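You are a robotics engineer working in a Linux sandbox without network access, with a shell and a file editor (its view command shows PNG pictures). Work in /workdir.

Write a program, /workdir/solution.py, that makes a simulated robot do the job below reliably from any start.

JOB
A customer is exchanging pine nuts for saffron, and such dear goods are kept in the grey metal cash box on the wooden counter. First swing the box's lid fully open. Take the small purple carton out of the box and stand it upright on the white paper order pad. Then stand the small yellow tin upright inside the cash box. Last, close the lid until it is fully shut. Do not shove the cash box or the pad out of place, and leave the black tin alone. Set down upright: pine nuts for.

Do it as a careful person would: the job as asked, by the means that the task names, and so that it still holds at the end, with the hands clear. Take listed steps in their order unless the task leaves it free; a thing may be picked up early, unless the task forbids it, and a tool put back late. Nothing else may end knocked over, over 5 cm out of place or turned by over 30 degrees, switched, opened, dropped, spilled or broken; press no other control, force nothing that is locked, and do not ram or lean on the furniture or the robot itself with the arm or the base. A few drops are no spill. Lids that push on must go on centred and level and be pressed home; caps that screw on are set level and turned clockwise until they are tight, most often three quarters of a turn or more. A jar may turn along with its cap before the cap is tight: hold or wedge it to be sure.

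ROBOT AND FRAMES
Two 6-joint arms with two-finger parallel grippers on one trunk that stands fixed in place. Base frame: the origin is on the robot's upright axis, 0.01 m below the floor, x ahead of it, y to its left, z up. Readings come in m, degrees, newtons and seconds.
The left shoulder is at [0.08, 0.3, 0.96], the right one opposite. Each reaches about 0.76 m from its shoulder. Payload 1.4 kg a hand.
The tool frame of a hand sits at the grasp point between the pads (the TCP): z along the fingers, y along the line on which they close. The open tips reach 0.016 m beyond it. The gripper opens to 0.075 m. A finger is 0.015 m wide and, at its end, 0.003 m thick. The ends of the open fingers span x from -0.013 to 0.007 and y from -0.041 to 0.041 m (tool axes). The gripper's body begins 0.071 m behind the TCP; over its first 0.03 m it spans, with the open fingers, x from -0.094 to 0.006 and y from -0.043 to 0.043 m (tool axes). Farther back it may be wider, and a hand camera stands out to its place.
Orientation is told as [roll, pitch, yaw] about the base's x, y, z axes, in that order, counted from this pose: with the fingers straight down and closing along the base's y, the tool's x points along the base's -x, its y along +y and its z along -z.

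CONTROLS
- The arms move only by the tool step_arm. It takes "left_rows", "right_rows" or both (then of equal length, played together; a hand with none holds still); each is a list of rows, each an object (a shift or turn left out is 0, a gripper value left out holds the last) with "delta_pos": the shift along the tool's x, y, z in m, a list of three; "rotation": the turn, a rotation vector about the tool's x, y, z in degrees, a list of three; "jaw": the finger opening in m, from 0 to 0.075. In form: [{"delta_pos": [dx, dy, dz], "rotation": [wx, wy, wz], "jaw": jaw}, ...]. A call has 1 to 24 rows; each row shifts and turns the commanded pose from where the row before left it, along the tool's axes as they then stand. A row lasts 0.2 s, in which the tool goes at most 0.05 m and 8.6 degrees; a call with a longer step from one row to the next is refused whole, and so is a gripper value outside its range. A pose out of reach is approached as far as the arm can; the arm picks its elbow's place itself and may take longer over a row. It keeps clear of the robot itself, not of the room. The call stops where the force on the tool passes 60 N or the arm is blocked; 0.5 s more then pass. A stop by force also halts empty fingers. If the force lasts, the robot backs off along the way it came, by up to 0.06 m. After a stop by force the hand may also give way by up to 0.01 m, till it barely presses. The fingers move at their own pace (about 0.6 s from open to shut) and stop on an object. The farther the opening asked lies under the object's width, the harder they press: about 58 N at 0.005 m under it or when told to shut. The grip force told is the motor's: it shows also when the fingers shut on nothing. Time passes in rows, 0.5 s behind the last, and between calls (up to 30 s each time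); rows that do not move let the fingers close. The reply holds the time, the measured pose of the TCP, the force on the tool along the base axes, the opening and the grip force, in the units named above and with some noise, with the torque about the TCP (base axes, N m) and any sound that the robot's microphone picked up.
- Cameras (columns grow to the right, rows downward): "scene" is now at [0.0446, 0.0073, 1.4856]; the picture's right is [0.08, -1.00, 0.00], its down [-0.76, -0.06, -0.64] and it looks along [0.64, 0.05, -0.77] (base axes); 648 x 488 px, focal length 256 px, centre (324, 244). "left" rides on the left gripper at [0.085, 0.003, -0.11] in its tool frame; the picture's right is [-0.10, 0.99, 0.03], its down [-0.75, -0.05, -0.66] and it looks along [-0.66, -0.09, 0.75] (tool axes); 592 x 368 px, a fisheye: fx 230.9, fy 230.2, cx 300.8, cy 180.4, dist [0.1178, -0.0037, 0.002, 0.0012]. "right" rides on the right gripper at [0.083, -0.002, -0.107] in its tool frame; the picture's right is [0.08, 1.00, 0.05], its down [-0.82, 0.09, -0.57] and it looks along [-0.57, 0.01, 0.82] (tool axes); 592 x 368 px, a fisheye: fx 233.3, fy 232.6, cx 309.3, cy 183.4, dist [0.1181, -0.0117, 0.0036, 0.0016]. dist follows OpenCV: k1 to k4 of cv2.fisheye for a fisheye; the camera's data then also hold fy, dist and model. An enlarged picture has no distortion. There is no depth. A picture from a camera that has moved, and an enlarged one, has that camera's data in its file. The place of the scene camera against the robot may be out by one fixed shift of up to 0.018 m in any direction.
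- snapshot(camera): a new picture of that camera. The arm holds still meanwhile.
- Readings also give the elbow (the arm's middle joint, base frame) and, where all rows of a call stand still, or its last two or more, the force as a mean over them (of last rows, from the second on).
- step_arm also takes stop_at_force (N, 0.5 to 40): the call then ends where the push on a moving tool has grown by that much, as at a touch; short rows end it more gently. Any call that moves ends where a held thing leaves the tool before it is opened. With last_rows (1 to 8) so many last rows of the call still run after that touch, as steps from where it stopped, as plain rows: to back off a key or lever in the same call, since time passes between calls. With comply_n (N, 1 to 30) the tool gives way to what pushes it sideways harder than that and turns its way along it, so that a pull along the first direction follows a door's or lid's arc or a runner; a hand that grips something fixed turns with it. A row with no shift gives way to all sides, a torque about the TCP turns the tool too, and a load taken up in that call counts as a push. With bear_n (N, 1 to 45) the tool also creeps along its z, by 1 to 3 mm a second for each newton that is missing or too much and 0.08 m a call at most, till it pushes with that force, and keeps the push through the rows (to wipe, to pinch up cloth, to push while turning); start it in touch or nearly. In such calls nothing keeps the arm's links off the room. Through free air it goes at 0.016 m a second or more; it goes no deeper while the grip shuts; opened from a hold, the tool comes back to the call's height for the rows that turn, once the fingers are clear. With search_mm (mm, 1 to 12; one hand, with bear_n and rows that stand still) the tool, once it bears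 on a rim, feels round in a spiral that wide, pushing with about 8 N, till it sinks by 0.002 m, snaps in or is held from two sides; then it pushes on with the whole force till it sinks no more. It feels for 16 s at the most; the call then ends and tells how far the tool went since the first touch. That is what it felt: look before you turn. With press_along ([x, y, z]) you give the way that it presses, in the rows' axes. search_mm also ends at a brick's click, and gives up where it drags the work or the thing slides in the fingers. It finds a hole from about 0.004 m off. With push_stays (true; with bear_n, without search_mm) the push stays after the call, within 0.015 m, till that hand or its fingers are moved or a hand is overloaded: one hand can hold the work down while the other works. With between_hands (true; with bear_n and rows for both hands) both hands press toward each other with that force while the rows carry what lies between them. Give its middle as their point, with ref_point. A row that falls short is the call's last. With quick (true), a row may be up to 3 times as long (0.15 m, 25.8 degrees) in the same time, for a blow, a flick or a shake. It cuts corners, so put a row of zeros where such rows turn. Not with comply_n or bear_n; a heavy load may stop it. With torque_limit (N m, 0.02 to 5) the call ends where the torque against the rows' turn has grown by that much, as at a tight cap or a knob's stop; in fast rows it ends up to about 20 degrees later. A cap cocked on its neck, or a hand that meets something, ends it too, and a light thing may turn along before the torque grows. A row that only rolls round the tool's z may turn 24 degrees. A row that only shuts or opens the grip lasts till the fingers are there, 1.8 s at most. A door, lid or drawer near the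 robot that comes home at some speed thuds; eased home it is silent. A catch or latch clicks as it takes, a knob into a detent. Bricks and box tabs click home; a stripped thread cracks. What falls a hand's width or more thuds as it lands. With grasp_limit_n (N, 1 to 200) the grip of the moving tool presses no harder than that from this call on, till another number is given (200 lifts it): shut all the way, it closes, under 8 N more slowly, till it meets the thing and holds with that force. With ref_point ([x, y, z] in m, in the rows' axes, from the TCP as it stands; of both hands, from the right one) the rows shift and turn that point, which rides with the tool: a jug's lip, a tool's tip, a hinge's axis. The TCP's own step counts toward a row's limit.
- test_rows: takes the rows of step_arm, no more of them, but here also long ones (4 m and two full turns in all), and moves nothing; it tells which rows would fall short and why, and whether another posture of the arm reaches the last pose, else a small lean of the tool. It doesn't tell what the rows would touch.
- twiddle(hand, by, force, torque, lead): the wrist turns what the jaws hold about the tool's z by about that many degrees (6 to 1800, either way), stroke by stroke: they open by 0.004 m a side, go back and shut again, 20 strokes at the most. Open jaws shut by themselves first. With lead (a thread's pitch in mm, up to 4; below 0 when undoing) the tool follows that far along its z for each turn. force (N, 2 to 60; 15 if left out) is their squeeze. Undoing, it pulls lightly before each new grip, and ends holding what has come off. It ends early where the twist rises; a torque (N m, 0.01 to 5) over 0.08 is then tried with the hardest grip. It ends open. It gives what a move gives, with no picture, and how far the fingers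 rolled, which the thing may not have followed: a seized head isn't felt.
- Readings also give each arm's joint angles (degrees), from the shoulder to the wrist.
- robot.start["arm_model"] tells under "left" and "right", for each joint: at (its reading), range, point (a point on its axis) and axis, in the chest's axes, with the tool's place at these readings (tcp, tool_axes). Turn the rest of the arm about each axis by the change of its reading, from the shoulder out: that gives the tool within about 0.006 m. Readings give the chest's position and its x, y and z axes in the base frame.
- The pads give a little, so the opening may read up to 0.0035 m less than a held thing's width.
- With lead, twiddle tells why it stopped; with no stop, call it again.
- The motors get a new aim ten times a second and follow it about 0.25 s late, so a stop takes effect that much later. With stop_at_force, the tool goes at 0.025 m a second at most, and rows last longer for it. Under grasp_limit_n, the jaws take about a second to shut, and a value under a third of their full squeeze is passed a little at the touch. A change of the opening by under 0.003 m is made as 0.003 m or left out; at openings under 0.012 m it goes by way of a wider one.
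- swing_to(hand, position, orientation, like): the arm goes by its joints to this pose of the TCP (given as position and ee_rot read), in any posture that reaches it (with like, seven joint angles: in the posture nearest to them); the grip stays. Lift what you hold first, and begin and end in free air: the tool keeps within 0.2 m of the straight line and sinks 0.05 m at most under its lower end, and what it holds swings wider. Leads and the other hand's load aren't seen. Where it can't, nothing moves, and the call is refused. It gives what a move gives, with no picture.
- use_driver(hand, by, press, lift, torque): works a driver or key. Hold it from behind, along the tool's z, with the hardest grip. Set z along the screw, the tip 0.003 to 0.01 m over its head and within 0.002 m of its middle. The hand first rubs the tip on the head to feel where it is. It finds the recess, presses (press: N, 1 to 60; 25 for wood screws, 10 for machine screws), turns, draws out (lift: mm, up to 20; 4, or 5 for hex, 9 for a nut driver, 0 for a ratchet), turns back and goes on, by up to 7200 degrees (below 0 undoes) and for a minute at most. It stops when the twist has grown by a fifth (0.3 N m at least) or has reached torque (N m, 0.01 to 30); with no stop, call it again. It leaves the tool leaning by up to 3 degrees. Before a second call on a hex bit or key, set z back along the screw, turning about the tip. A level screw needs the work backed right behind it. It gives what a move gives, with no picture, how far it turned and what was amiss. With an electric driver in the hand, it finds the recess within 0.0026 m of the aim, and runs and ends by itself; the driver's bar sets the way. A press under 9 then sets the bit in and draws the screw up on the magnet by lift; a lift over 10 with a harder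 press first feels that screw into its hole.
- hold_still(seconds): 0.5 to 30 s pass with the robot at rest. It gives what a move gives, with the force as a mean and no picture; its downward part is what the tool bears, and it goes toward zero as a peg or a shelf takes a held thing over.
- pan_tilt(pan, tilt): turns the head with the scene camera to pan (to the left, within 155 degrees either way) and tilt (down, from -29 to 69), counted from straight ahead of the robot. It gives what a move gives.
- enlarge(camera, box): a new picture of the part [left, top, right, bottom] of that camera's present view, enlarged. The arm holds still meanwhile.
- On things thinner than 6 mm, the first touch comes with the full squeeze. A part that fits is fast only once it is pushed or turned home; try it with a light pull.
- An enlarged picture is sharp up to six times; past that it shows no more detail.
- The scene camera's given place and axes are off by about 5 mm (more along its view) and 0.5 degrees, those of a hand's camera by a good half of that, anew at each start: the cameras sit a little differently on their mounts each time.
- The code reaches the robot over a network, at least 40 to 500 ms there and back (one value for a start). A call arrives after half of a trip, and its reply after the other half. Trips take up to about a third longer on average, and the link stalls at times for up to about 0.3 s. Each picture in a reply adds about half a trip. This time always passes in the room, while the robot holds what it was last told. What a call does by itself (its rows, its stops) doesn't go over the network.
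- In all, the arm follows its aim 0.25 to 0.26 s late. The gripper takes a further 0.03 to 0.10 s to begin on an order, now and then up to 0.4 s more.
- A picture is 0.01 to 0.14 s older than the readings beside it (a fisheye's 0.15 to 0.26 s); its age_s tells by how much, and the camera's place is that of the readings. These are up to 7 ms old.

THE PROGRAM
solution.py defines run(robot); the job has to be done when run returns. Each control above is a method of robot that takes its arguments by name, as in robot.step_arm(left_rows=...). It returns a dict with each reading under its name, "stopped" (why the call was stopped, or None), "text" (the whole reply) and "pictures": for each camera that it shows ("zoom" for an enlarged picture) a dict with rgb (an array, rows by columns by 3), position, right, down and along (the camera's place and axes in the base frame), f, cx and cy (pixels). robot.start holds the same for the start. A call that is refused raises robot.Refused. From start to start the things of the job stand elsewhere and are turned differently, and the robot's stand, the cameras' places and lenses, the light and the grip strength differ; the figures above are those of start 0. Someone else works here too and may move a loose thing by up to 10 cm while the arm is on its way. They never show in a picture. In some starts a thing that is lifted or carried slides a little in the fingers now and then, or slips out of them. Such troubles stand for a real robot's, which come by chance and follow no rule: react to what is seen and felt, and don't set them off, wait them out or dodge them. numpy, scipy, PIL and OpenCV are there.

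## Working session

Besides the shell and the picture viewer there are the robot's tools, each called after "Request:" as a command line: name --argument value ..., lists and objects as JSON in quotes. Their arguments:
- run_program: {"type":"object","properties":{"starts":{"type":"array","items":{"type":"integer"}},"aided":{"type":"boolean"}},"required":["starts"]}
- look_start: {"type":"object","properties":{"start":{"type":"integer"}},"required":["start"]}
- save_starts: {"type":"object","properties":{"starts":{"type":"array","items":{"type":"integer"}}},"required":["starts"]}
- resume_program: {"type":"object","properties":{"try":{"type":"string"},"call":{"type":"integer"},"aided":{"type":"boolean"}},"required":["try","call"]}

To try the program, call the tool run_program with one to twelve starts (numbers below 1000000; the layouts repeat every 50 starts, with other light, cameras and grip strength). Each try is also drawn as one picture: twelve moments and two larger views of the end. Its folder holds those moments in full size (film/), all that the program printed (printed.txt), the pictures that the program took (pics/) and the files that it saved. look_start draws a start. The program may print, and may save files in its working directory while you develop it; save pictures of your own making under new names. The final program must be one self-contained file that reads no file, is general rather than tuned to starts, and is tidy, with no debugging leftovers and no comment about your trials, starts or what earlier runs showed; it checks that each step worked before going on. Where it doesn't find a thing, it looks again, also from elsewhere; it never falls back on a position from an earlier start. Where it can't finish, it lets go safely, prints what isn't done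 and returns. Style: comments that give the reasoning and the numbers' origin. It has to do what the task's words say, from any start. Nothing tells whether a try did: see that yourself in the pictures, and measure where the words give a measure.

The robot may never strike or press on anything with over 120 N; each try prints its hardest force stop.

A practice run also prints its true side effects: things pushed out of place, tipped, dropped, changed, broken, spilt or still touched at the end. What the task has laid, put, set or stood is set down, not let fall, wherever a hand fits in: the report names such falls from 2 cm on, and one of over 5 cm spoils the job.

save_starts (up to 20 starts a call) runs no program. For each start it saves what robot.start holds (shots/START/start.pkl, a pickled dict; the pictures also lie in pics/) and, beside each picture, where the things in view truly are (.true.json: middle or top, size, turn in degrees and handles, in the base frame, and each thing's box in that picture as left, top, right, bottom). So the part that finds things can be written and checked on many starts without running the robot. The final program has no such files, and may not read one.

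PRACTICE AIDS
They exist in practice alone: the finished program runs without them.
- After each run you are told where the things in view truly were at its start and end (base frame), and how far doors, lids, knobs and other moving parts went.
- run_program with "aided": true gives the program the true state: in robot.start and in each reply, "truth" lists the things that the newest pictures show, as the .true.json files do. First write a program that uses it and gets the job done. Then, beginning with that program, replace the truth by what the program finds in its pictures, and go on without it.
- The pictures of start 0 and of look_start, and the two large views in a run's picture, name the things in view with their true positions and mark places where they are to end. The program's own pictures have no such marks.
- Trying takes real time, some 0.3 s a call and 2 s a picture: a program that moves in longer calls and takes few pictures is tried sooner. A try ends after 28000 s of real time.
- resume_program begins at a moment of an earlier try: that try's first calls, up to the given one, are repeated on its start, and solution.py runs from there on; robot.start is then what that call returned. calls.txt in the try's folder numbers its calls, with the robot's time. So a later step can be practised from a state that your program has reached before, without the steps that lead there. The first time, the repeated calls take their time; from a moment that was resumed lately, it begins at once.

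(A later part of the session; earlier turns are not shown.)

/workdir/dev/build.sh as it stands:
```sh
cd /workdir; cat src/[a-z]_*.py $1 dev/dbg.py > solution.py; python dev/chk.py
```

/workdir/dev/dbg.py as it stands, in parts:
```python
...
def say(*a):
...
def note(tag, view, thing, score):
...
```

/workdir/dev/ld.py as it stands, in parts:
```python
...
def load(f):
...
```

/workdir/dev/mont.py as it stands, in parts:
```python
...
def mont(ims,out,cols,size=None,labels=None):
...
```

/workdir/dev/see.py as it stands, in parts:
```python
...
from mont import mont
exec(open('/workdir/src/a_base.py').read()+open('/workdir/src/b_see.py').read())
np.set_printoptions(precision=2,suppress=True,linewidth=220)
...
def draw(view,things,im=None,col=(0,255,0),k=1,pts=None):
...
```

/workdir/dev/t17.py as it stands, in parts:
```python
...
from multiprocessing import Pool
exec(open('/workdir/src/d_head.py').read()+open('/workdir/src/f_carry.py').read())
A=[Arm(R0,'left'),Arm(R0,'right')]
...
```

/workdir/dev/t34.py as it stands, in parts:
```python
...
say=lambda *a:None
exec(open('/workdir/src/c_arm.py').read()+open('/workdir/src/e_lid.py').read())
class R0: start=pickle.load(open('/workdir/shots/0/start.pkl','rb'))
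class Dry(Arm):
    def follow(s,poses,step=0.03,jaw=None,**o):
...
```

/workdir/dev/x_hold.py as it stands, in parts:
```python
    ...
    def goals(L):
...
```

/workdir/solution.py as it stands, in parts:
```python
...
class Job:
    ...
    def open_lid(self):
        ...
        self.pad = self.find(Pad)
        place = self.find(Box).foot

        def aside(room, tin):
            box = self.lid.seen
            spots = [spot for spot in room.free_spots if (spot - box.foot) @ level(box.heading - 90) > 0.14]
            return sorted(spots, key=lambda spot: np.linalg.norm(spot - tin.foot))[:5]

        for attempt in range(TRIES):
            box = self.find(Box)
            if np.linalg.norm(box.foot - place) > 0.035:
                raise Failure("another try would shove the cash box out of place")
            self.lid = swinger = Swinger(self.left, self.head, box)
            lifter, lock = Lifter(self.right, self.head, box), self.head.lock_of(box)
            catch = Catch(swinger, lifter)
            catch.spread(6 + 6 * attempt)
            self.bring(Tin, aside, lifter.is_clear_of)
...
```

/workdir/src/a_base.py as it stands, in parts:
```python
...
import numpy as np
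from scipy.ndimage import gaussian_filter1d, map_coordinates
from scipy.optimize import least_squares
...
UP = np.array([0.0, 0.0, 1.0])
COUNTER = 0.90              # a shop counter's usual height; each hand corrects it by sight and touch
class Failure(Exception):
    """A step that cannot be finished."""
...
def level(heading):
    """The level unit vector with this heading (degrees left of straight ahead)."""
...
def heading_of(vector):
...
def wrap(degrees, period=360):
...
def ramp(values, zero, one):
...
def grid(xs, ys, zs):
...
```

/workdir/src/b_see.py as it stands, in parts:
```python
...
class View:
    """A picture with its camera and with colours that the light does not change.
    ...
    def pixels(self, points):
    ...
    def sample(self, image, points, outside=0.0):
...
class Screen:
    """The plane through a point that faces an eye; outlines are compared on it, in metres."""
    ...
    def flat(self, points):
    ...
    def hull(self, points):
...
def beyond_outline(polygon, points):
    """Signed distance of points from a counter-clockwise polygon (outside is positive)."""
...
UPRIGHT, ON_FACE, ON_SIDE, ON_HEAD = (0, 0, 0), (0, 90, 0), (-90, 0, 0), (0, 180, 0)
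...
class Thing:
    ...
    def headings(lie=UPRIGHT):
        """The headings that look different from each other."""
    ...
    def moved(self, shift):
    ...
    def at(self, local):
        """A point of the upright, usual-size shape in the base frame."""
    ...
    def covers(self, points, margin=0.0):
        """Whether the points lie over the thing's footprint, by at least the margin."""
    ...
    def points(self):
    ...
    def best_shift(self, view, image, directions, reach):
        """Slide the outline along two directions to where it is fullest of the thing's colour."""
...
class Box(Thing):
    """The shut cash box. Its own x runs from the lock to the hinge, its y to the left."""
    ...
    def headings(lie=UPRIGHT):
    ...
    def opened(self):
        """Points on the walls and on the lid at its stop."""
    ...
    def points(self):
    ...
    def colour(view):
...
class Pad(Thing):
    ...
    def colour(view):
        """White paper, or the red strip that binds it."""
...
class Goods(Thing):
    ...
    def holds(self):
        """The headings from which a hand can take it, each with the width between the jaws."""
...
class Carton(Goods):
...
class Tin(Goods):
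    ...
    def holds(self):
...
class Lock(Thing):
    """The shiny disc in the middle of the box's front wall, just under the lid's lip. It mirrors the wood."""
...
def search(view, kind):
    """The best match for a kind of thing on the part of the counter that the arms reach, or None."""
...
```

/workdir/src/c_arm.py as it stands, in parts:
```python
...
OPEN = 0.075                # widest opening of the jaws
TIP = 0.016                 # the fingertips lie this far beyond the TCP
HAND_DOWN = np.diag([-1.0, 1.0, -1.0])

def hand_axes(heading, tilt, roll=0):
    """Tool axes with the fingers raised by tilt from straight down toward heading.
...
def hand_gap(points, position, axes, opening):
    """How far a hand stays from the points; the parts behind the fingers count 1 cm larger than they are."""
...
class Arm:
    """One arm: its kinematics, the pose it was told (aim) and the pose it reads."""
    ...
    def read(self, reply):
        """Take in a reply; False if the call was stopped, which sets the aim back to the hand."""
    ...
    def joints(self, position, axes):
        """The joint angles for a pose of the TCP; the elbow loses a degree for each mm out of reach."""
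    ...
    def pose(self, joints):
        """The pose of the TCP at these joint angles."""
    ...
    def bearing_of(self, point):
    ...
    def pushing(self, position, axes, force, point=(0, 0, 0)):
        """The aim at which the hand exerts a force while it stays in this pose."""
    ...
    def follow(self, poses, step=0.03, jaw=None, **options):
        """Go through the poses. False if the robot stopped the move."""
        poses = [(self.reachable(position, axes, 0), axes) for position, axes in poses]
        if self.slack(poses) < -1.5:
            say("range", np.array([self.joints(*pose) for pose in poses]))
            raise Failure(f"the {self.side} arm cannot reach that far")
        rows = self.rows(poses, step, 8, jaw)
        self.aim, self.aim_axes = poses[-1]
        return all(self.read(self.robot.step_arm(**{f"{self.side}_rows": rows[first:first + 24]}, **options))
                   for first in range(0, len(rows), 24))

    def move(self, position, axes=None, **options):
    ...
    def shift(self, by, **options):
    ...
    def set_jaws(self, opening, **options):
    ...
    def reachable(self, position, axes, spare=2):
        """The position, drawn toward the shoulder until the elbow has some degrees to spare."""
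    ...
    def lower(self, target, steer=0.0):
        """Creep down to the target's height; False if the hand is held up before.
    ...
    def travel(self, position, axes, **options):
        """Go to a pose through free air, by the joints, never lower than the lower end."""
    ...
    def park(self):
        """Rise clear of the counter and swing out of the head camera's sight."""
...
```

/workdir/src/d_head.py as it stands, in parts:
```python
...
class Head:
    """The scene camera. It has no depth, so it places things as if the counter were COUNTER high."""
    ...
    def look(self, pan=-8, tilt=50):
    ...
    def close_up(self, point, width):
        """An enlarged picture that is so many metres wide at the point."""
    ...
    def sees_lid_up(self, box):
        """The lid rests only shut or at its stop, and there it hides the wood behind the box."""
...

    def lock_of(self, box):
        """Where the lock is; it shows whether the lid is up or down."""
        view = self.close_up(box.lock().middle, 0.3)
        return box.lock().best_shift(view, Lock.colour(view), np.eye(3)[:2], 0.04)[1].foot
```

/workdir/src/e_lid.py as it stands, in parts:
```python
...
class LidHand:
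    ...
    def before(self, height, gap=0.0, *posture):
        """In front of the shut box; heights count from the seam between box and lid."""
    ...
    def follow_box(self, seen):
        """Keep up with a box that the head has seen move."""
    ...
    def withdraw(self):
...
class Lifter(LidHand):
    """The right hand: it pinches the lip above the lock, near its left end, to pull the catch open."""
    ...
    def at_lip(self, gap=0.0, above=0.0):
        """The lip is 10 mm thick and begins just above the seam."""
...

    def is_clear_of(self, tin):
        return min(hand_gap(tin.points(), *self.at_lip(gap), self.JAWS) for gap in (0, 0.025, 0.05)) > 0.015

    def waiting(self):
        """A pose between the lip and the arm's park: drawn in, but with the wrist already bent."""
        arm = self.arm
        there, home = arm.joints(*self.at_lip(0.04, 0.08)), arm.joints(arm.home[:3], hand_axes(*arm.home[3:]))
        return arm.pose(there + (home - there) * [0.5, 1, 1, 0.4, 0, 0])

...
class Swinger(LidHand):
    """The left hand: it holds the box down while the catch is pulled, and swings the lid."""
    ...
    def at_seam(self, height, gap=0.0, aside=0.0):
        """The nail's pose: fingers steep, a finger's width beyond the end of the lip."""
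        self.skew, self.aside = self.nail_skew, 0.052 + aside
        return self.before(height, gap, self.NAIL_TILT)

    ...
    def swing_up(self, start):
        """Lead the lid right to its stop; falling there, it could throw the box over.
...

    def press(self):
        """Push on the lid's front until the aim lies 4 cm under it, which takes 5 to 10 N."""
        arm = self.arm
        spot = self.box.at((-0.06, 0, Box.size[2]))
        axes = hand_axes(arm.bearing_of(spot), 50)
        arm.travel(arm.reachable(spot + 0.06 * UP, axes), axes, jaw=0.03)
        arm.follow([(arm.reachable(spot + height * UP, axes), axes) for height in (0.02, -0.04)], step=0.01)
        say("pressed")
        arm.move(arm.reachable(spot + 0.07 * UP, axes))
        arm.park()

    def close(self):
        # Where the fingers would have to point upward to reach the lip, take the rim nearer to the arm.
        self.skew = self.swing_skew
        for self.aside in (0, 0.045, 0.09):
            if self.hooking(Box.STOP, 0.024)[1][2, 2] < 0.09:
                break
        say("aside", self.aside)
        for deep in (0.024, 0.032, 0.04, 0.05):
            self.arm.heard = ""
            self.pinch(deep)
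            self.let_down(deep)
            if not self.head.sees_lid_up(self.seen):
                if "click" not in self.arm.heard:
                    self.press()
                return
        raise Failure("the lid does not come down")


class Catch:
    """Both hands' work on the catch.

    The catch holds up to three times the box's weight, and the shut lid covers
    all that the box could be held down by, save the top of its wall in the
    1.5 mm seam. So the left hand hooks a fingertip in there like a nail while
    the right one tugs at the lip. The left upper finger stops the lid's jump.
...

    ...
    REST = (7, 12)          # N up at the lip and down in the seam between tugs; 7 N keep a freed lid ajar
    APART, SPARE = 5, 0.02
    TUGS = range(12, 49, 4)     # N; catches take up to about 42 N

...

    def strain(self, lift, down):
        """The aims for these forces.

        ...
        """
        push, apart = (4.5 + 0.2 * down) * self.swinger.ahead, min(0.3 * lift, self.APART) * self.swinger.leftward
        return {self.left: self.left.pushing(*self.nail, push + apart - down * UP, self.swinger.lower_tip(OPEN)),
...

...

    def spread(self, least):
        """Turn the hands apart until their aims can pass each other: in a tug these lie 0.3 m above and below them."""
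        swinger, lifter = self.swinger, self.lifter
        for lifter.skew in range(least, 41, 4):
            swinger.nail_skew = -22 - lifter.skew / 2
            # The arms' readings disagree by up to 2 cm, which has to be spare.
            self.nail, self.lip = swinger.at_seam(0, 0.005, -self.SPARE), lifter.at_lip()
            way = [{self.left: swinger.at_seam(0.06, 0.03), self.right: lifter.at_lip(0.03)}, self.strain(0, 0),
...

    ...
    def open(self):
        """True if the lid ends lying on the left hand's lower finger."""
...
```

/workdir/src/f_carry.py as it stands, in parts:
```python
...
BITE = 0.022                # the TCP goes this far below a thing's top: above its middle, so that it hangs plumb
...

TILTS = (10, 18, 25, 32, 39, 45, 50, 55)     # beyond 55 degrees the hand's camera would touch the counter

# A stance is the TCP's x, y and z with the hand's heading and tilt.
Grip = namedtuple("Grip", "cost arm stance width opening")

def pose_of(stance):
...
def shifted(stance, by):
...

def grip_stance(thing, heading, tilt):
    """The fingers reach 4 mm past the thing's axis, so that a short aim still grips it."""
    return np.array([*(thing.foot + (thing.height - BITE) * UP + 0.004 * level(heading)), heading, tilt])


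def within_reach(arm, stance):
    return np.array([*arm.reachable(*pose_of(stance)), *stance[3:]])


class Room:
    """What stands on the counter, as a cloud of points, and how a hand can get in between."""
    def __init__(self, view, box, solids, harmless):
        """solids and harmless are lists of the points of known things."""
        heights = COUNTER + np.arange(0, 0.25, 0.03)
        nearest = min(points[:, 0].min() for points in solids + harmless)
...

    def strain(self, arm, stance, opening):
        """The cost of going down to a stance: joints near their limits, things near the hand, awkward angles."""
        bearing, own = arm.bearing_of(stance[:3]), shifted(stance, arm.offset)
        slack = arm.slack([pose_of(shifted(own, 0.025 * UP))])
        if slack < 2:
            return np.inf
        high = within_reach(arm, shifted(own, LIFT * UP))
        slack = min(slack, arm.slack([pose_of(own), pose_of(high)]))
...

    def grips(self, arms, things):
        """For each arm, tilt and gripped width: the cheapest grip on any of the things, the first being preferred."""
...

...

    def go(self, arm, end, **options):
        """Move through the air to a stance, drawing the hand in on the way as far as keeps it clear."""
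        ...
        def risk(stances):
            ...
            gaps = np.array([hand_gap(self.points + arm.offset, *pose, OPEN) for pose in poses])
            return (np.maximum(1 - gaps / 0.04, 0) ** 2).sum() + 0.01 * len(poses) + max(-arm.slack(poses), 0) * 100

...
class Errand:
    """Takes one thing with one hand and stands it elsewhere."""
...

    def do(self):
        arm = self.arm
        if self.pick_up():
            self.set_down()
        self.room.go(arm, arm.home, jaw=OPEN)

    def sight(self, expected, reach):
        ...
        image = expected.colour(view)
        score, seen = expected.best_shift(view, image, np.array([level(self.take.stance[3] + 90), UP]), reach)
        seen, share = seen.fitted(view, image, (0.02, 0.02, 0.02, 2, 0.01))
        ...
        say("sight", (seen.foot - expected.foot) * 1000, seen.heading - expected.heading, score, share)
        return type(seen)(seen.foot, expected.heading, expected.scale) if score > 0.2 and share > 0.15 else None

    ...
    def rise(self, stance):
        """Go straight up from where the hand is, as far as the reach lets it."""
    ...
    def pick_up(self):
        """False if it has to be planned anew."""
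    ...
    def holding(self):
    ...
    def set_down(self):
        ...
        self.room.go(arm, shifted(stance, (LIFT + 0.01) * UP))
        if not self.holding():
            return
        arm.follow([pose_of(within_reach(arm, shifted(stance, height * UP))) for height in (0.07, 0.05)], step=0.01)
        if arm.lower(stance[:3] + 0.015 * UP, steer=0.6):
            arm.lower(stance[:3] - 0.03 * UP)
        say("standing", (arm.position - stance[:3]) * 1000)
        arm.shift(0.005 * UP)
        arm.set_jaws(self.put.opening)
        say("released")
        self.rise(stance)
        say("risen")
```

```bash
cd /workdir && python - <<'EOF'
s=open('src/c_arm.py').read()
s=s.replace('''        poses = [(self.reachable(position, axes, 0), axes) for position, axes in poses]
        if self.slack(poses) < -1.5:
            say("range", np.array([self.joints(*pose) for pose in poses]))
            raise Failure(f"the {self.side} arm cannot reach that far")
''','''        poses = [(self.reachable(position, axes, 0), axes) for position, axes in poses]
        if self.slack(poses) < -1: say("!! range", self.side, self.slack(poses), self.joints(*poses[-1]))
        # A row that falls short would leave the robot with another aim than the one noted here.
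        poses = [self.pose(np.clip(self.joints(*pose), self.LOWEST, self.HIGHEST)) for pose in poses]
''')
s=s.replace('''        """Go through the poses. False if the robot stopped the move."""''','''        """Go through the poses, as far as the joints' ranges allow. False if the robot stopped the move."""''')
s=s.replace('''HAND_DOWN = np.diag''','''CAMERA = np.array([0.085, 0, -0.11])
HAND_DOWN = np.diag''')
open('src/c_arm.py','w').write(s)

s=open('src/f_carry.py').read()
s=s.replace('''

TILTS = (10, 18, 25, 32, 39, 45, 50, 55)     # beyond 55 degrees the hand's camera would touch the counter
''','''TILTS = (-45, -40, 10, 18, 25, 32, 40, 45, 50, 55)      # those that lie 90 degrees apart can stand a thing up
AWKWARD, HOPELESS = 40, 150     # costs of a trip from which a detour is sought, and from which it is given up
''')
old=s[s.index("def grip_stance"):s.index("def within_reach")]
s=s.replace(old,'''def grip_stance(thing, heading, tilt):
    """The fingers reach 4 mm past the thing's axis, so that a short aim still grips it, and stay off the counter."""
    spot = thing.foot + 0.008 * thing.axes[:, 2] + 0.004 * np.sign(tilt) * level(heading)
    return np.array([*spot[:2], thing.foot[2] + max(thing.height - BITE, TIP + 0.008), heading, tilt])


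''')
s=s.replace('''        bearing, own = arm.bearing_of(stance[:3]), shifted(stance, arm.offset)
        slack = arm.slack([pose_of(shifted(own, 0.025 * UP))])
        if slack < 2:
''','''        bearing, own = arm.bearing_of(stance[:3]), shifted(stance, arm.offset)
        position, axes = pose_of(own)
        slack = arm.slack([(position + 0.025 * UP, axes)])
        if slack < 2 or stance[2] + axes[2] @ CAMERA < COUNTER + 0.025:
''')
old=s[s.index("    def grips(self"):s.index("    def go(self")]
s=s.replace(old,'''    def grips(self, arms, things, wanted=None):
        """The cheapest grips on any of the things, the first being preferred.

        They are sorted by what cannot change while a thing is carried: the arm,
        the gripped width and the way in which the thing's top points in the hand.
        """
        best = {}
        for arm, thing, tilt in product(arms, things, TILTS):
            bearing = arm.bearing_of(thing.foot)
            for heading, width in thing.holds():
                key = arm, width, *np.round(thing.axes[:, 2] @ hand_axes(heading, tilt), 2)
                if wanted is not None and key not in wanted:
                    continue
                stance = grip_stance(thing, bearing + wrap(heading - bearing), tilt)
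                # Wide jaws forgive more error of aim, narrow ones fit in beside a wall.
                for opening in {min(width + play, OPEN) for play in (0.012, 0.026)}:
                    cost = (self.strain(arm, stance, opening) + 400 * (width + 0.026 - opening)
                            + 200 * min(np.linalg.norm(thing.foot - things[0].foot), 0.06))
                    if cost < (best[key].cost if key in best else HOPELESS):
                        best[key] = Grip(cost, arm, stance, width, opening)
        return best

    def plan(self, arms, thing, goals, stops):
        """The cost of the trip and the grips with which to take the thing and to set it down.

        It goes upright to one of the goals, or else to a stop from which the
        other hand, or the same in a better posture, can take it on.
        """
        def placed(spots, lie=UPRIGHT):
            return [type(thing)(spot, heading, thing.scale, lie) for spot in spots for heading in thing.headings(lie)]

        def trip(starts, ends):
            return min(((starts[key].cost + ends[key].cost, starts[key], ends[key]) for key in starts if key in ends),
                       key=lambda option: option[0], default=(np.inf, None, None))

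        # A thing that has fallen over is first stood up, wherever that is easy.
        here = self.grips(arms, [thing])
        there = self.grips(arms, placed(goals if thing.lie == UPRIGHT else [*goals, *stops]))
        best = trip(here, there)
        self.info = f"direct {best[0]:.0f}"
        for stop in placed(stops, ON_FACE if thing.lie == ON_HEAD else thing.lie) if best[0] > AWKWARD else ():
            cost, take, put = trip(here, self.grips(arms, [stop], here))
            if cost + 20 < best[0]:
                cost += 20 + trip(self.grips(arms, [stop], there), there)[0]
                best = min(best, (cost, take, put), key=lambda option: option[0])
        return best

''')
s=s.replace("max(-arm.slack(poses), 0) * 100","max(-arm.slack(poses), 0)")
s=s.replace('''    def do(self):
        arm = self.arm
        if self.pick_up():
            self.set_down()
        self.room.go(arm, arm.home, jaw=OPEN)
''','''    def do(self):
        """True if the thing was set down, and so did not slip out on the way."""
        done = self.pick_up() and self.set_down()
        self.room.go(self.arm, self.arm.home, jaw=OPEN)
        return done
''')
s=s.replace("expected.best_shift(view, image, np.array([level(self.take.stance[3] + 90), UP]), reach)","expected.best_shift(view, image, Screen(view.eye, expected.middle).axes, reach)")
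s=s.replace("return type(seen)(seen.foot, expected.heading, expected.scale) if score","return expected.moved(seen.foot - expected.foot) if score")
s=s.replace('''        if not self.holding():
            return
''','''        if not self.holding():
            return False
''')
s=s.replace('''        arm.shift(0.005 * UP)
        arm.set_jaws(self.put.opening)
        say("released")
        self.rise(stance)
        say("risen")
''','''        held = self.holding()
        arm.shift(0.005 * UP)
        arm.set_jaws(self.put.opening)
        say("released")
        self.rise(stance)
        say("risen")
        return held
''')
s=s.replace('''        if arm.lower(stance[:3] + 0.015 * UP, steer=0.6):''','''        if self.holding() and arm.lower(stance[:3] + 0.015 * UP, steer=0.6):''')
open('src/f_carry.py','w').write(s)

s=open('src/e_lid.py').read()
s=s.replace("return self.before(height, gap, self.NAIL_TILT)","return self.before(height, gap, self.NAIL_TILT + 14 * ramp(height, 0.04, 0.09))")
s=s.replace('''a finger's width beyond the end of the lip."""''','''a finger's width beyond the end of the lip; flatter high up, for reach."""''')
s=s.replace("    APART, SPARE = 5, 0.02\n","").replace("self.APART","5").replace("def spread(self, least):","def spread(self, spare):").replace("range(least, 41, 4)","range(6, 35, 4)").replace("-self.SPARE","-spare")
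s=s.replace("            # The arms' readings disagree by up to 2 cm, which has to be spare.\n","")
s=s.replace('''                if "click" not in self.arm.heard:
                    self.press()
                return
        raise Failure("the lid does not come down")
''','''                break
        else:
            raise Failure("the lid does not come down")
        for depth in (0.04, 0.1):
            if "click" not in self.arm.heard:
                self.press(depth)
        if "click" not in self.arm.heard:
            raise Failure("the lid is down, but its catch was not heard to click")
''')
open('src/e_lid.py','w').write(s)
EOF
cat > src/g_job.py <<'EOF'
# ---------------------------------------------------------------- the job

TRIES = 3


class Job:
    def __init__(self, robot):
        self.head, self.left, self.right = Head(robot), Arm(robot, "left"), Arm(robot, "right")
        self.arms = self.left, self.right
        self.lid = self.pad = self.lock = None
        self.lid_is_up = False

    def find(self, kind):
        """Look for a thing with the head, then with the head turned, then with each hand."""
        for direction in ((), (12, 56), (-28, 44)):
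            self.head.look(*direction)
            if thing := self.head.find(kind):
                return thing
        for arm in self.arms:
            arm.travel(arm.base + [0.3, -0.05 * arm.outward, 0.2], hand_axes(-35 * arm.outward, 35))
            thing = search(arm.look(), kind)
            arm.park()
            if thing:
                return thing
        raise Failure(f"the {kind.name} is nowhere to be seen")

    def track_box(self):
        """Follow the box by its lock, which shows whether the lid is up or down."""
        self.head.look()
        lock = self.head.lock_of(self.lid.seen) or self.lock
        say("pushed", (lock.foot - self.lock.foot) * 1000)
        self.lid.follow_box(self.lid.seen.moved(lock.foot - self.lock.foot))
        self.lock = lock

    def bring(self, kind, goals, arrived):
        """Carry a thing, in several legs if need be, until it has been set down and the head sees it stand there."""
        box, set_down = self.lid.seen, True
        for _ in range(12):
            thing = self.find(kind)
            if set_down and thing.lie == UPRIGHT and arrived(thing):
                return
            other = self.head.find(Tin if kind is Carton else Carton)
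            solids = [box.opened() if self.lid_is_up else box.points(), *([other.points()] if other else [])]
            room = Room(self.head.view, box, solids, [self.pad.points(), thing.points()])
            stops = [*room.free_spots, *(box.at(grid((-0.01, -0.03), (-0.04, -0.065), [0.004])) if kind is Carton else [])]
            cost, take, put = room.plan(self.arms, thing, goals(room, thing), stops)
            say("plan", room.info, cost, take and (take.arm.side, float(take.width)), take and take.stance * [100, 100, 100, 1, 1], put and put.stance * [100, 100, 100, 1, 1])
            if cost > HOPELESS:
                raise Failure(f"no hand can bring the {kind.name} to its place")
            set_down = Errand(room, thing, take, put).do()
        raise Failure(f"the {kind.name} does not get to its place")

    def open_lid(self):
        self.right.park()
        self.left.park()
        self.pad = self.find(Pad)
        place = self.find(Box).foot

        def aside(room, tin):
            box = self.lid.seen
            spots = [spot for spot in room.free_spots if (spot - box.foot) @ level(box.heading - 90) > 0.14]
            return sorted(spots, key=lambda spot: np.linalg.norm(spot - tin.foot))[:5]

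        for attempt in range(TRIES):
            box = self.find(Box)
            if np.linalg.norm(box.foot - place) > 0.035:
                raise Failure("another try would shove the cash box out of place")
            self.lid = swinger = Swinger(self.left, self.head, box)
            self.lock = self.head.lock_of(box) or box.lock()
            lifter = Lifter(self.right, self.head, box)
            catch = Catch(swinger, lifter)
            catch.spread(0.03 + 0.007 * attempt)
            self.bring(Tin, lambda room, tin: lifter.clear_spots(room.free_spots, tin), lifter.is_clear_of)
            if catch.open():
                swinger.swing_up(Catch.AJAR)
            else:
                swinger.withdraw()
            self.track_box()
            self.lid_is_up = self.head.sees_lid_up(swinger.seen)
            if self.lid_is_up:
                for hand in (swinger, lifter):
                    hand.arm.offset = (hand.box.foot - hand.seen.foot) @ hand.ahead * hand.ahead
                return
        raise Failure("the lid does not come up")

    def take_carton_out(self):
        pad = self.pad = self.find(Pad)
        nearer = -level(self.right.bearing_of(pad.foot))
        ray = self.head.view.eye - pad.foot

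        def on_pad(carton):
            """The head takes it to stand on the counter, so on the pad it is a little nearer than it seems."""
            return pad.covers(carton.foot + ray * pad.height / ray[2], 0.018)

        self.bring(Carton, lambda *_: [pad.foot + pad.height * UP + by * nearer for by in (0, 0.01, 0.02)], on_pad)

    def put_tin_in(self):
        box = self.lid.seen
        self.bring(Tin, lambda *_: box.at(grid((-0.005, -0.025), (0, -0.03, -0.06), [0.004])),
                   lambda tin: box.covers(tin.foot, 0.015))

    def close_lid(self):
        self.track_box()
        self.lid.close()


def run(robot):
    job = Job(robot)
    steps = [("open the lid", job.open_lid), ("stand the carton on the pad", job.take_carton_out),
             ("stand the tin in the box", job.put_tin_in), ("shut the lid", job.close_lid)]
    for number, (_, step) in enumerate(steps):
        step()
EOF
python - <<'EOF'
s=open('/workdir/src/g_job.py').read()
a=s.index("        def aside(room, tin):"); b=s.index("        for attempt in range(TRIES):")
s=s[:a].rstrip()+"\n"+s[b:]
open('/workdir/src/g_job.py','w').write(s)
s=open('/workdir/src/e_lid.py').read()
old=s[s.index("    def is_clear_of(self, tin):"):s.index("    def waiting(self):")]
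s=s.replace(old,'''    def is_clear_of(self, tin, least=0.015):
        return min(hand_gap(tin.points(), *self.at_lip(gap), self.JAWS) for gap in (0, 0.025, 0.05)) > least

    def clear_spots(self, spots, tin):
        """The nearest of the spots where the tin is well out of this hand's way and not in the other's."""
        spots = [spot for spot in spots if (self.seen.foot - spot) @ self.leftward > 0.1
                 and self.is_clear_of(tin.moved(spot - tin.foot), 0.035)]
        return sorted(spots, key=lambda spot: np.linalg.norm(spot - tin.foot))[:5]

''')
open('/workdir/src/e_lid.py','w').write(s)
s=open('/workdir/src/d_head.py').read()
old=s[s.index("    def lock_of"):]
s=s.replace(old,'''    def lock_of(self, box):
        """The box's lock where it is now, or None."""
        view = self.close_up(box.lock().middle, 0.3)
        score, lock = box.lock().best_shift(view, Lock.colour(view), np.eye(3)[:2], 0.04)
        note("head lock", view, lock, score)
        return lock if score > Lock.least_score else None


''')
open('/workdir/src/d_head.py','w').write(s)
EOF
cd /workdir; sh dev/build.sh; cat dev/lay.py | head -30
```

```text
UNKNOWN {'_JOB'}
import sys; sys.path.insert(0,'/workdir/dev')
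from lib0 import *
import json
Z=np.array([0,0,1.])
def layout(s):
    T={}
    for c in ['left','right','scene']:
        for t in json.load(open(f'/workdir/shots/{s}/pics/000_{c}.true.json'))['things']: T[t['name']]=t
    lid=T['cash box lid']; H=np.array(lid['pivot']); u=H-lid['handles'][0]; u[2]=0; D=np.linalg.norm(u); u=unit(u)
    return dict(T=T,H=H,u=u,v=np.cross(Z,u),k=D/0.176,az=np.degrees(np.arctan2(u[1],u[0])),zt=T['order pad']['foot_top_z'][0],pad=np.array(T['order pad']['centre']),tin=np.array(T['pine nut tin']['centre']),pep=np.array(T['pepper tin']['centre']))
```

```bash
cd /workdir && python - <<'EOF'
s=open('src/e_lid.py').read()
old=s[s.index("    def press(self):"):s.index("    def close(self):")]
s=s.replace(old,'''    def press(self, force):
        """Push down on the front of the lid."""
        arm = self.arm
        spot = self.box.at((-0.06, 0, Box.size[2]))
        axes = hand_axes(arm.bearing_of(spot), 50)
        arm.travel(spot + 0.06 * UP, axes, jaw=0.03)
        arm.follow([(spot + 0.01 * UP, axes), arm.pushing(spot, axes, -force * UP)], step=0.01)
        say("pressed", force, arm.heard)
        arm.move(spot + 0.07 * UP, axes)
        arm.park()

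''').replace('''        for depth in (0.04, 0.1):
            if "click" not in self.arm.heard:
                self.press(depth)''','''        for force in (6, 20):
            if "click" not in self.arm.heard:
                self.press(force)''')
open('src/e_lid.py','w').write(s)
EOF
grep -l 'Room' dev/*.py; cat $(grep -l 'Room' dev/*.py | tail -1)
```

```text
dev/t17.py
dev/t18.py
from dyn import *
exec(open('/workdir/src/d_head.py').read()+open('/workdir/src/f_carry.py').read())
ims=[];S=[int(a) for a in sys.argv[1:]]
for s in S:
    st=pickle.load(open(f'/workdir/shots/{s}/start.pkl','rb')); v=View(st['pictures']['scene'])
    spots = [(x, y, COUNTER) for x in np.arange(0.33, 0.8, 0.12) for y in np.arange(-0.5, 0.3, 0.12)]
    box,pad,tin=[(search(v,K,spots,0.06) or true_things(layout(s)['T'])[K]).fitted(v,K.colour(v),(0.02,0.02,1e-5,10,0.04))[0] for K in (Box,Pad,Tin)]
    r=Room(v,box,[box.points(),tin.points()],[pad.points()])
    k=3; im=draw(v,[box,pad,tin],k=k)
    for p in r.points[r.points[:,2]==COUNTER]: cv2.circle(im,tuple(np.int32(np.array(v.pixels(p))*k)),1,(0,0,255),-1)
    for p in r.free_spots: cv2.circle(im,tuple(np.int32(np.array(v.pixels(p))*k)),3,(255,255,0),-1)
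    u,w=np.int32(np.array(v.pixels((box.foot+pad.foot)/2))*k); ims.append(im[w-190:w+210,u-290:u+270])
    print(s,'pad',pad.foot,pad.heading,np.linalg.norm((pad.foot-[.06,-.3,0])[:2]),'tin',tin.foot)
mont(ims,'pics/m.png',3,None,S)
```

```bash
cd /workdir/dev && cat > t37.py <<'EOF'
from see import *
import glob,time
say=lambda *a:None
exec(open('/workdir/src/c_arm.py').read()+open('/workdir/src/f_carry.py').read())
class R0: start=pickle.load(open('/workdir/shots/0/start.pkl','rb'))
def scene(r):
    o=pickle.load(open(r+'/out.pkl','rb')); j=json.load(open(r+'/pics/007_scene.json')); j=j.get('camera',j) if isinstance(j.get('camera'),dict) else j
    v=View({**j,'rgb':cv2.imread(r+'/pics/007_scene.png')[:,:,::-1]}); F={}
    for e in o[::-1]:
        if e['tag'] in('order pad','cash box','yellow tin'): F[e['thing'][0]]=globals()[e['thing'][0]](*e['thing'][1:])
    return v,F['Box'],F['Pad'],F['Tin']
def after(thing,take,put):
    A=hand_axes(*put.stance[3:])@hand_axes(*take.stance[3:]).T@thing.axes; top=A[:,2]
    lie=UPRIGHT if top[2]>.9 else ON_HEAD if top[2]<-.9 else ON_SIDE if abs(A[2,1])>.9 and type(thing) is Carton else ON_FACE
    h=heading_of(A[:,0]) if abs(top[2])>.9 else heading_of(top)-90*(lie==ON_SIDE)
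    return type(thing)([*(put.stance[:2]-0.004*level(put.stance[3])[:2]+rng.normal(0,.004,2)),COUNTER],h+rng.normal(0,2),thing.scale,lie)
rng=np.random.default_rng(0)
def legs(v,box,pad,tin,thing,other,goals,ok):
    out=[]; arms=[Arm(R0,'left'),Arm(R0,'right')]
    for _ in range(6):
        if thing.lie==UPRIGHT and ok(thing): break
        t0=time.time(); room=Room(v,box,[box.opened(),other.points()],[pad.points(),thing.points(),tin.points()])
        stops=[*room.free_spots,*(box.at(grid((-0.01, -0.03), (-0.04, -0.065), [0.004])) if type(thing) is Carton else [])]
        c,take,put=room.plan(arms,thing,goals,stops)
        if c>150: out.append(f'FAIL {c:.0f}'); break
        thing=after(thing,take,put); out.append(f"{take.arm.side[0]}{take.cost+put.cost:.0f}/{c:.0f} t{take.stance[4]:.0f}>{put.stance[4]:.0f} ({thing.foot[0]*100:.0f},{thing.foot[1]*100:.0f}) {time.time()-t0:.0f}s")
    return ' | '.join(out)
def one(r):
    v,box,pad,tin=scene(r); box=box.moved(0.01*level(box.heading)); c=Carton(box.at((-0.021,0,0)),box.heading,0.96); n=-level(heading_of(pad.foot-[.06,-.3,0]))
    G=[pad.foot+pad.height*UP+b*n for b in(0,.01,.02)],lambda t:pad.covers(t.foot,.018); H=box.at(grid((-0.005,-0.025),(0,-0.03,-0.06),[0.004])),lambda t:box.covers(t.foot,.015)
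    if sys.argv[2]=='up': return r[-2:]+' '+legs(v,box,pad,tin,c,tin,*G)
    g=np.random.default_rng(int(r[-2:])+int(sys.argv[2])); out=[]
    for K,lie in((Tin,ON_FACE),(Tin,ON_FACE),(Carton,[ON_FACE,ON_FACE,ON_SIDE,ON_HEAD][g.integers(4)])):
        a,b=(tin.foot,box.foot) if K is Tin else (c.foot,pad.foot); other=Carton(pad.foot,0) if K is Tin else tin
        while 1:
            t=K(a+(b-a)*g.random()+[*g.normal(0,.02,2),0],g.uniform(-180,180),0.96,lie)
            if (box.covers(t.points(),0.006) or not any(box.covers(p,-0.006) for p in t.points())) and np.linalg.norm(t.foot-other.foot)>0.07: break
        out.append(f"{r[-2:]} {K.__name__} {lie} ({t.foot[0]*100:.0f},{t.foot[1]*100:.0f}) h{t.heading:.0f} {'IN' if box.covers(t.foot) else ''}: "+legs(v,box,pad,tin,t,other,*(H if K is Tin else G)))
    return '\n'.join(out)
if __name__=='__main__':
    from multiprocessing import Pool
    for l in Pool(2).imap(one,sorted(glob.glob('/workdir/runs/'+sys.argv[1]+'*'))): print(l,flush=True)
EOF
head -c 400 ../runs/085_start50/pics/007_scene.json; time python t37.py '08[56]' up
```

```text
{"position": [0.0441, -0.0128, 1.4858], "right": [-0.1404, -0.9901, 0.0], "down": [-0.7573, 0.1074, -0.6442], "along": [0.6378, -0.0905, -0.7648], "f": 298.9, "cx": 324.0, "cy": 244.0, "age_s": 0.051}50 r35/35 t55>55 (63,-16) 2s
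59 r30/30 t55>55 (61,-30) 2s
64 r32/32 t40>40 (62,-27) 2s
65 r34/34 t55>55 (58,-16) 2s
52 l21/62 t40>40 (46,-2) 7s | r30/30 t32>32 (56,-16) 2s
56 r22/22 t40>40 (58,-22) 3s
61 l19/64 t40>40 (46,10) 5s | r78/78 t55>55 (62,-18) 6s
62 r26/26 t50>50 (55,-30) 3s
77 r16/16 t32>32 (57,-36) 2s
80 l17/63 t32>32 (52,10) 5s | r31/31 t50>50 (63,-10) 2s
94 l31/81 t50>50 (50,-2) 4s | r31/31 t55>55 (67,-9) 1s
97 l28/28 t55>55 (56,-9) 3s
real	0m27.394s
user	0m51.207s
sys	0m0.377s
```

```bash
cd /workdir/dev && cat > t38.py <<'EOF'
from t37 import *
v,box,pad,tin=scene('/workdir/runs/086_start61'); box=box.moved(0.01*level(box.heading)); c=Carton(box.at((-0.021,0,0)),box.heading,0.96); n=-level(heading_of(pad.foot-[.06,-.3,0]))
arms=[Arm(R0,'left'),Arm(R0,'right')]; G=[pad.foot+pad.height*UP+b*n for b in(0,.01,.02)]
room=Room(v,box,[box.opened(),tin.points()],[pad.points(),c.points()]); print(box.foot,box.heading,tin.foot); print(room.free_spots[:,:2].round(2).tolist())
cost,take,put=room.plan(arms,c,G,list(room.free_spots)); print(cost,take.stance,put.stance)
for k in range(4):
    t=after(c,take,put); g=room.grips(arms[1:],[t]); print(t.foot,t.heading,[(round(x.width*1e3),x.stance[3].round(),x.stance[4],round(x.cost)) for x in g.values()])
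g=room.grips(arms[1:],[Carton(s,h,0.96) for s in G for h in Carton.headings()]); print([(round(x.width*1e3),x.stance[3].round(),x.stance[4],round(x.cost)) for x in g.values()])
EOF
python t38.py | sed 's/np.float64//g'
```

```text
[0.62 0.18 0.9 ] -6.8866614671852 [ 0.55 -0.04  0.9 ]
[[0.46, 0.1], [0.46, 0.14], [0.5, -0.3], [0.5, -0.1], [0.5, -0.06], [0.5, -0.02], [0.5, 0.02], [0.54, -0.3], [0.54, -0.1]]
63.61341037764187 [ 0.6   0.18  0.94 -6.89 40.  ] [  0.46   0.1    0.94 -15.    40.  ]
[0.46 0.1  0.9 ] -13.719154699113453 [(63, (166.0), (-45.0), 29), (63, (166.0), (-40.0), 35), (34, (76.0), (40.0), 10), (34, (76.0), (45.0), 7), (34, (76.0), (50.0), 8), (63, (-14.0), (55.0), 26), (34, (76.0), (55.0), 9)]
[0.46 0.1  0.9 ] -14.276809890181049 [(63, (166.0), (-45.0), 28), (63, (166.0), (-40.0), 34), (34, (76.0), (40.0), 10), (34, (76.0), (45.0), 7), (34, (76.0), (50.0), 8), (63, (-14.0), (55.0), 27), (34, (76.0), (55.0), 8)]
[0.47 0.1  0.9 ] -16.407470471614005 [(63, (164.0), (-45.0), 39), (34, (74.0), (40.0), 17), (34, (74.0), (45.0), 8), (34, (74.0), (50.0), 9), (34, (74.0), (55.0), 10)]
[0.46 0.1  0.9 ] -14.91734804130553 [(63, (165.0), (-45.0), 27), (63, (165.0), (-40.0), 35), (34, (75.0), (40.0), 8), (34, (75.0), (45.0), 5), (34, (75.0), (50.0), 6), (63, (-15.0), (55.0), 26), (34, (75.0), (55.0), 7)]
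[(34, (-15.0), (40.0), 69), (34, (-15.0), (45.0), 53), (34, (-30.0), (50.0), 22), (34, (-30.0), (55.0), 16), (63, (-30.0), (50.0), 29), (63, (-30.0), (55.0), 23), (63, (-30.0), (45.0), 70), (63, (15.0), (40.0), 96), (63, (135.0), (-40.0), 125), (34, (135.0), (-40.0), 87)]
```

```bash
cd /workdir/dev && time python t37.py '08[56]' 1
```

```text
50 Tin (0, 90, 0) (51,-3) h-104 IN: r20/70 t32>32 (40,-25) 23s | r18/77 t25>18 (46,-26) 21s | r33/33 t-40>50 (52,6) 11s
50 Tin (0, 90, 0) (49,-3) h90 IN: l27/78 t40>40 (39,-14) 23s | r16/69 t25>25 (48,-25) 20s | r36/36 t-40>50 (51,5) 10s
50 Carton (0, 90, 0) (63,-15) h10 : FAIL 282
59 Tin (0, 90, 0) (40,-15) h131 : r14/76 t18>18 (49,-22) 16s | r42/42 t50>-40 (46,-31) 21s | r22/22 t40>40 (55,-2) 3s
59 Tin (0, 90, 0) (57,-1) h9 IN: FAIL 153
59 Carton (0, 90, 0) (58,-25) h-10 : FAIL 170
64 Tin (0, 90, 0) (49,-25) h-67 : r8/57 t25>25 (39,-11) 21s | r40/40 t-45>45 (55,-4) 22s
64 Tin (0, 90, 0) (50,-22) h-45 : r17/65 t32>25 (40,-15) 19s | r40/40 t-45>45 (56,-3) 24s
64 Carton (0, 90, 0) (61,-21) h147 : r32/97 t40>25 (40,-10) 21s | r121/121 t45>-45 (42,-5) 23s | r21/21 t40>40 (60,-27) 2s
65 Tin (0, 90, 0) (43,-7) h147 : l51/51 t45>-45 (33,10) 13s | l2/2 t25>25 (49,13) 4s
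65 Tin (0, 90, 0) (48,7) h83 IN: l41/41 t-40>50 (48,13) 11s
65 Carton (0, 180, 0) (51,6) h-89 IN: FAIL 168
52 Tin (0, 90, 0) (58,10) h179 IN: l75/75 t50>-40 (45,13) 9s | l12/12 t40>40 (61,16) 2s
52 Tin (0, 90, 0) (56,11) h36 IN: l57/105 t40>18 (46,15) 12s | l29/29 t-45>45 (61,16) 8s
52 Carton (0, 180, 0) (57,-4) h143 : l47/147 t50>-40 (46,12) 14s | l17/94 t18>18 (46,14) 24s | r58/58 t45>-45 (45,-29) 17s | r27/27 t25>25 (57,-15) 2s
56 Tin (0, 90, 0) (40,-19) h-75 : r7/53 t25>25 (35,-7) 15s | r34/34 t-45>45 (52,5) 8s
56 Tin (0, 90, 0) (43,-15) h162 : r36/36 t45>-45 (36,-9) 10s | l11/11 t32>32 (52,4) 3s
56 Carton (0, 90, 0) (55,-21) h-154 : r23/81 t25>25 (36,-13) 24s | r21/88 t10>18 (45,-13) 26s | r45/45 t-45>45 (58,-22) 27s
61 Tin (0, 90, 0) (59,12) h70 IN: l16/68 t40>25 (45,15) 10s | l68/68 t-45>45 (61,18) 13s
61 Tin (0, 90, 0) (61,12) h118 IN: l58/109 t40>25 (46,14) 10s | l44/44 t-45>45 (61,17) 9s
61 Carton (0, 90, 0) (64,-6) h40 : FAIL 187
62 Tin (0, 90, 0) (55,-1) h-108 IN: l35/83 t40>45 (42,-11) 9s | r29/29 t-40>50 (58,-1) 4s
62 Tin (0, 90, 0) (48,-19) h-31 : r9/58 t25>25 (41,-11) 11s | r35/35 t-40>50 (58,-1) 4s
62 Carton (0, 90, 0) (58,-27) h-115 : r31/145 t25>25 (41,-11) 15s | r20/140 t18>25 (43,-2) 18s | r113/113 t50>-40 (57,-31) 14s
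77 Tin (0, 90, 0) (50,-11) h-46 IN: r17/71 t25>18 (43,-31) 6s | r53/53 t-40>50 (51,-8) 7s
77 Tin (0, 90, 0) (48,-9) h77 IN: r18/85 t25>25 (44,-30) 7s | r47/47 t50>-40 (44,-30) 7s | r5/5 t32>32 (51,-8) 3s
77 Carton (-90, 0, 0) (59,-26) h153 : r52/52 t45>-45 (57,-36) 12s
80 Tin (0, 90, 0) (46,-2) h-20 : r12/71 t32>25 (39,-7) 13s | r22/91 t25>18 (43,-7) 15s | r12/76 t18>25 (41,-3) 13s | r51/51 t-40>50 (44,-1) 12s | l10/10 t32>32 (54,13) 3s
80 Tin (0, 90, 0) (47,-4) h-33 : r11/73 t32>25 (41,-3) 14s | r50/50 t-40>50 (44,-2) 10s | l7/7 t32>32 (54,14) 3s
80 Carton (0, 90, 0) (65,-8) h95 : FAIL 213
94 Tin (0, 90, 0) (69,16) h-32 IN: FAIL inf
94 Tin (0, 90, 0) (65,15) h86 IN: l18/66 t50>25 (49,15) 10s | l28/28 t-40>50 (66,16) 6s
94 Carton (0, 90, 0) (68,-1) h-150 : FAIL inf
97 Tin (0, 90, 0) (58,12) h-149 IN: l38/81 t32>40 (44,-10) 13s | l23/23 t-45>45 (59,12) 7s
97 Tin (0, 90, 0) (47,10) h60 : l19/91 t32>32 (41,-5) 13s | l59/59 t50>-40 (40,-11) 22s | l11/11 t40>40 (59,11) 3s
97 Carton (0, 90, 0) (55,-8) h-4 : r30/108 t32>32 (41,-14) 24s | r24/100 t18>18 (37,-18) 29s | r66/66 t45>-45 (44,-5) 33s | r6/6 t32>32 (54,-10) 3s
real	9m38.821s
user	16m49.191s
sys	0m0.550s
```

```bash
cd /workdir && python - <<'EOF'
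s=open('src/f_carry.py').read()
old=s[s.index("        heights = COUNTER + np.arange"):s.index("    def strain(self")]
s=s.replace(old,'''        pitch, heights = 0.012, COUNTER + np.arange(0, 0.25, 0.03)
        xs, ys = np.arange(0.22, 0.85, pitch), np.arange(-0.55, box.foot[1] + 0.04, pitch)
        points = grid(xs, ys, heights).reshape(len(xs), len(ys), -1, 3)
        filled = view.sample(cv2.blur(view.wood * ramp(view.light, -1.1, -0.7), (5, 5)), points) < 0.45
        # The floor may have the colour of wood too, but the counter is the largest patch of it.
        patches = label(~filled[..., 0])[0]
        counter = patches == np.bincount(patches[patches > 0]).argmax()
        free = distance_transform_edt(np.pad(counter, 1), pitch)[1:-1, 1:-1] > 0.045
        # The counter's front edge looks like 2 cm more of its top.
        free &= np.roll(free, 2, axis=0) & (xs[:, None] < 0.62) & (ys > -0.32)
        self.free_spots = points[::3, ::3, 0][free[::3, ::3]]
        # Unknown things stand where neither wood nor a known thing shows. They are as high
        # as a tin at least, and may reach up for as long as no wood shows behind them.
        filled &= np.logical_or.accumulate(counter)[..., None]
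        for known in solids + harmless:
            screen = Screen(view.eye, known.mean(0))
            filled[filled] = beyond_outline(screen.hull(known), screen.flat(points[filled])) > 0.008
        columns = np.logical_and.accumulate(filled, axis=2)
        columns[..., :3] = columns[..., :1]
        self.points = np.vstack([points[columns], *solids])

''')
open('src/f_carry.py','w').write(s)
s=open('src/a_base.py').read()
s=s.replace("import gaussian_filter1d, map_coordinates","import distance_transform_edt, gaussian_filter1d, label, map_coordinates")
open('src/a_base.py','w').write(s)
s=open('src/g_job.py').read()
s=s.replace("if cost > HOPELESS:","if take is None or take.cost + put.cost > HOPELESS:")
open('src/g_job.py','w').write(s)
EOF
cd dev; sed -i 's/if c>150:/if take is None or take.cost+put.cost>150:/' t37.py; cat > t38.py <<'EOF'
from t37 import *
ims=[];S=sorted(glob.glob('/workdir/runs/'+sys.argv[1]+'*'))
for r in S:
    v,box,pad,tin=scene(r); room=Room(v,box,[box.points(),tin.points()],[pad.points()])
    k=2; im=draw(v,[box,pad,tin],k=k)
    for p in room.points[room.points[:,2]==COUNTER]: cv2.circle(im,tuple(np.int32(np.array(v.pixels(p))*k)),1,(0,0,255),-1)
    for p in room.free_spots: cv2.circle(im,tuple(np.int32(np.array(v.pixels(p))*k)),3,(255,255,0),-1)
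    u,w=np.int32(np.array(v.pixels((box.foot+2*pad.foot)/3-[0.07,0,0]))*k); ims.append(im[w-170:w+190,u-290:u+270])
mont(ims,'/workdir/pics/m.png',4,(420,270),[s[-2:] for s in S])
EOF
python t38.py '08[56]'
```

```text
(no output)
```

View /workdir/pics/m.png

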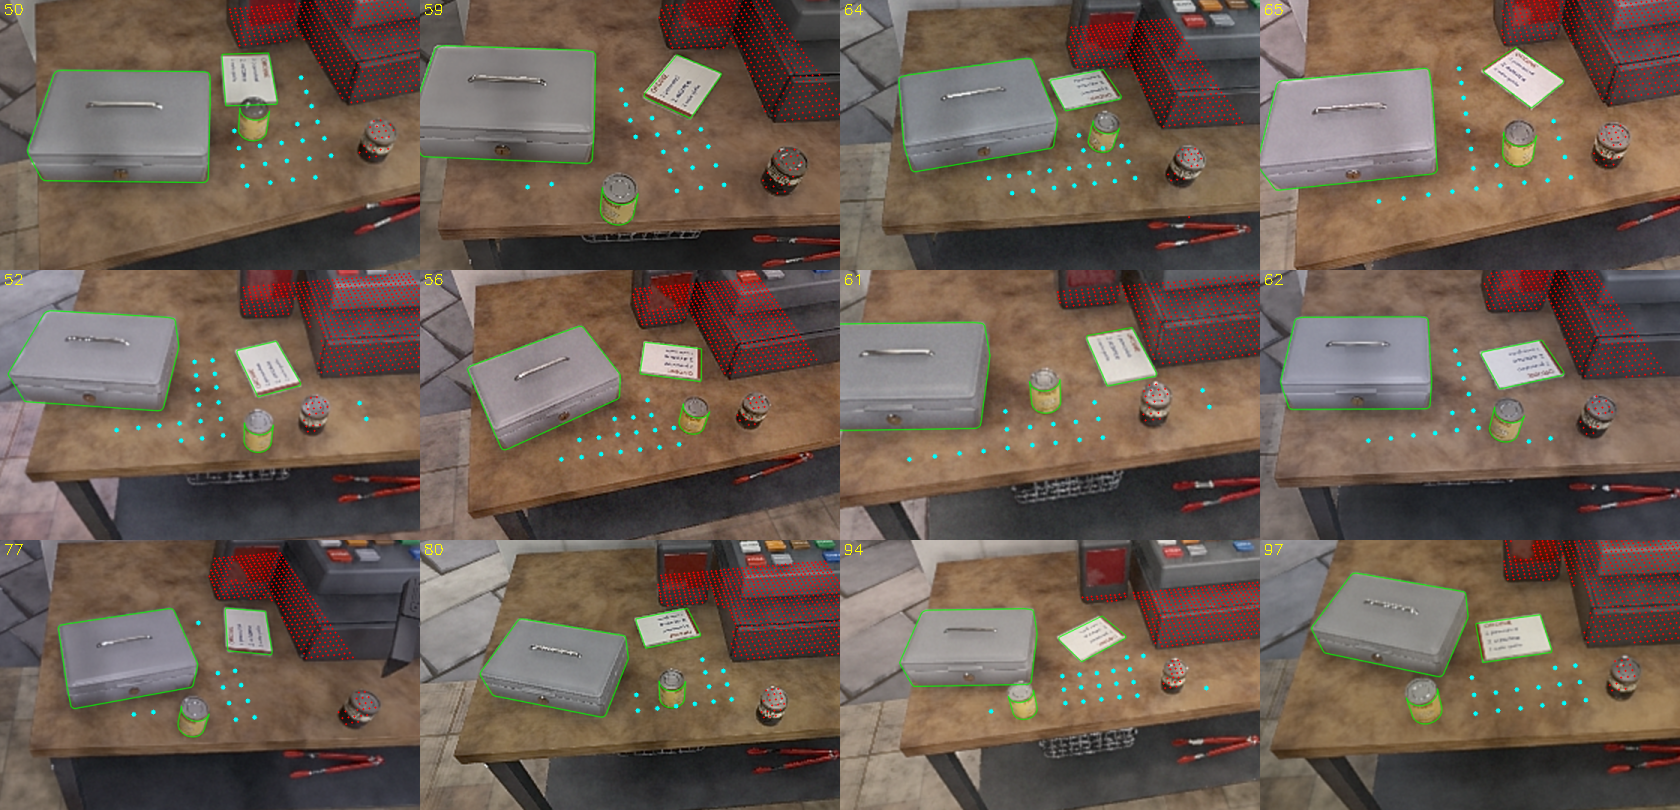

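```bash
cd /workdir && python - <<'EOF'
s=open('src/f_carry.py').read()
s=s.replace("box.foot[1] + 0.04, pitch","box.foot[1] + 0.08, pitch")
s=s.replace('''        self.free_spots = points[::3, ::3, 0][free[::3, ::3]]
''','''        self.free_spots = [spot for spot in points[::3, ::3, 0][free[::3, ::3]]
                           if np.linalg.norm(np.vstack(solids) - spot, axis=1).min() > 0.045]
''')
open('src/f_carry.py','w').write(s)
EOF
cd dev; time python t37.py '08[56]' up; cd ..; sh dev/build.sh; (cd dev; python t37.py '085' 1 > /tmp/t37.txt 2>&1 &)
```

```text
50 r35/35 t55>55 (63,-16) 2s
59 r30/30 t55>55 (61,-30) 2s
64 r32/32 t40>40 (62,-27) 2s
65 r34/34 t55>55 (58,-16) 2s
52 l18/52 t40>40 (44,3) 8s | r14/14 t32>32 (57,-15) 2s
56 r22/22 t40>40 (58,-22) 2s
61 l21/64 t45>45 (47,-12) 7s | r23/23 t55>55 (62,-18) 2s
62 r26/26 t50>50 (55,-30) 2s
77 r16/16 t32>32 (57,-36) 2s
80 l17/62 t32>32 (52,10) 3s | r26/26 t50>50 (63,-10) 2s
94 l24/67 t50>50 (51,-8) 5s | r23/23 t55>55 (67,-9) 1s
97 l28/28 t55>55 (56,-9) 3s
UNKNOWN {'_JOB'}
real	0m25.298s
user	0m48.699s
sys	0m0.425s
```

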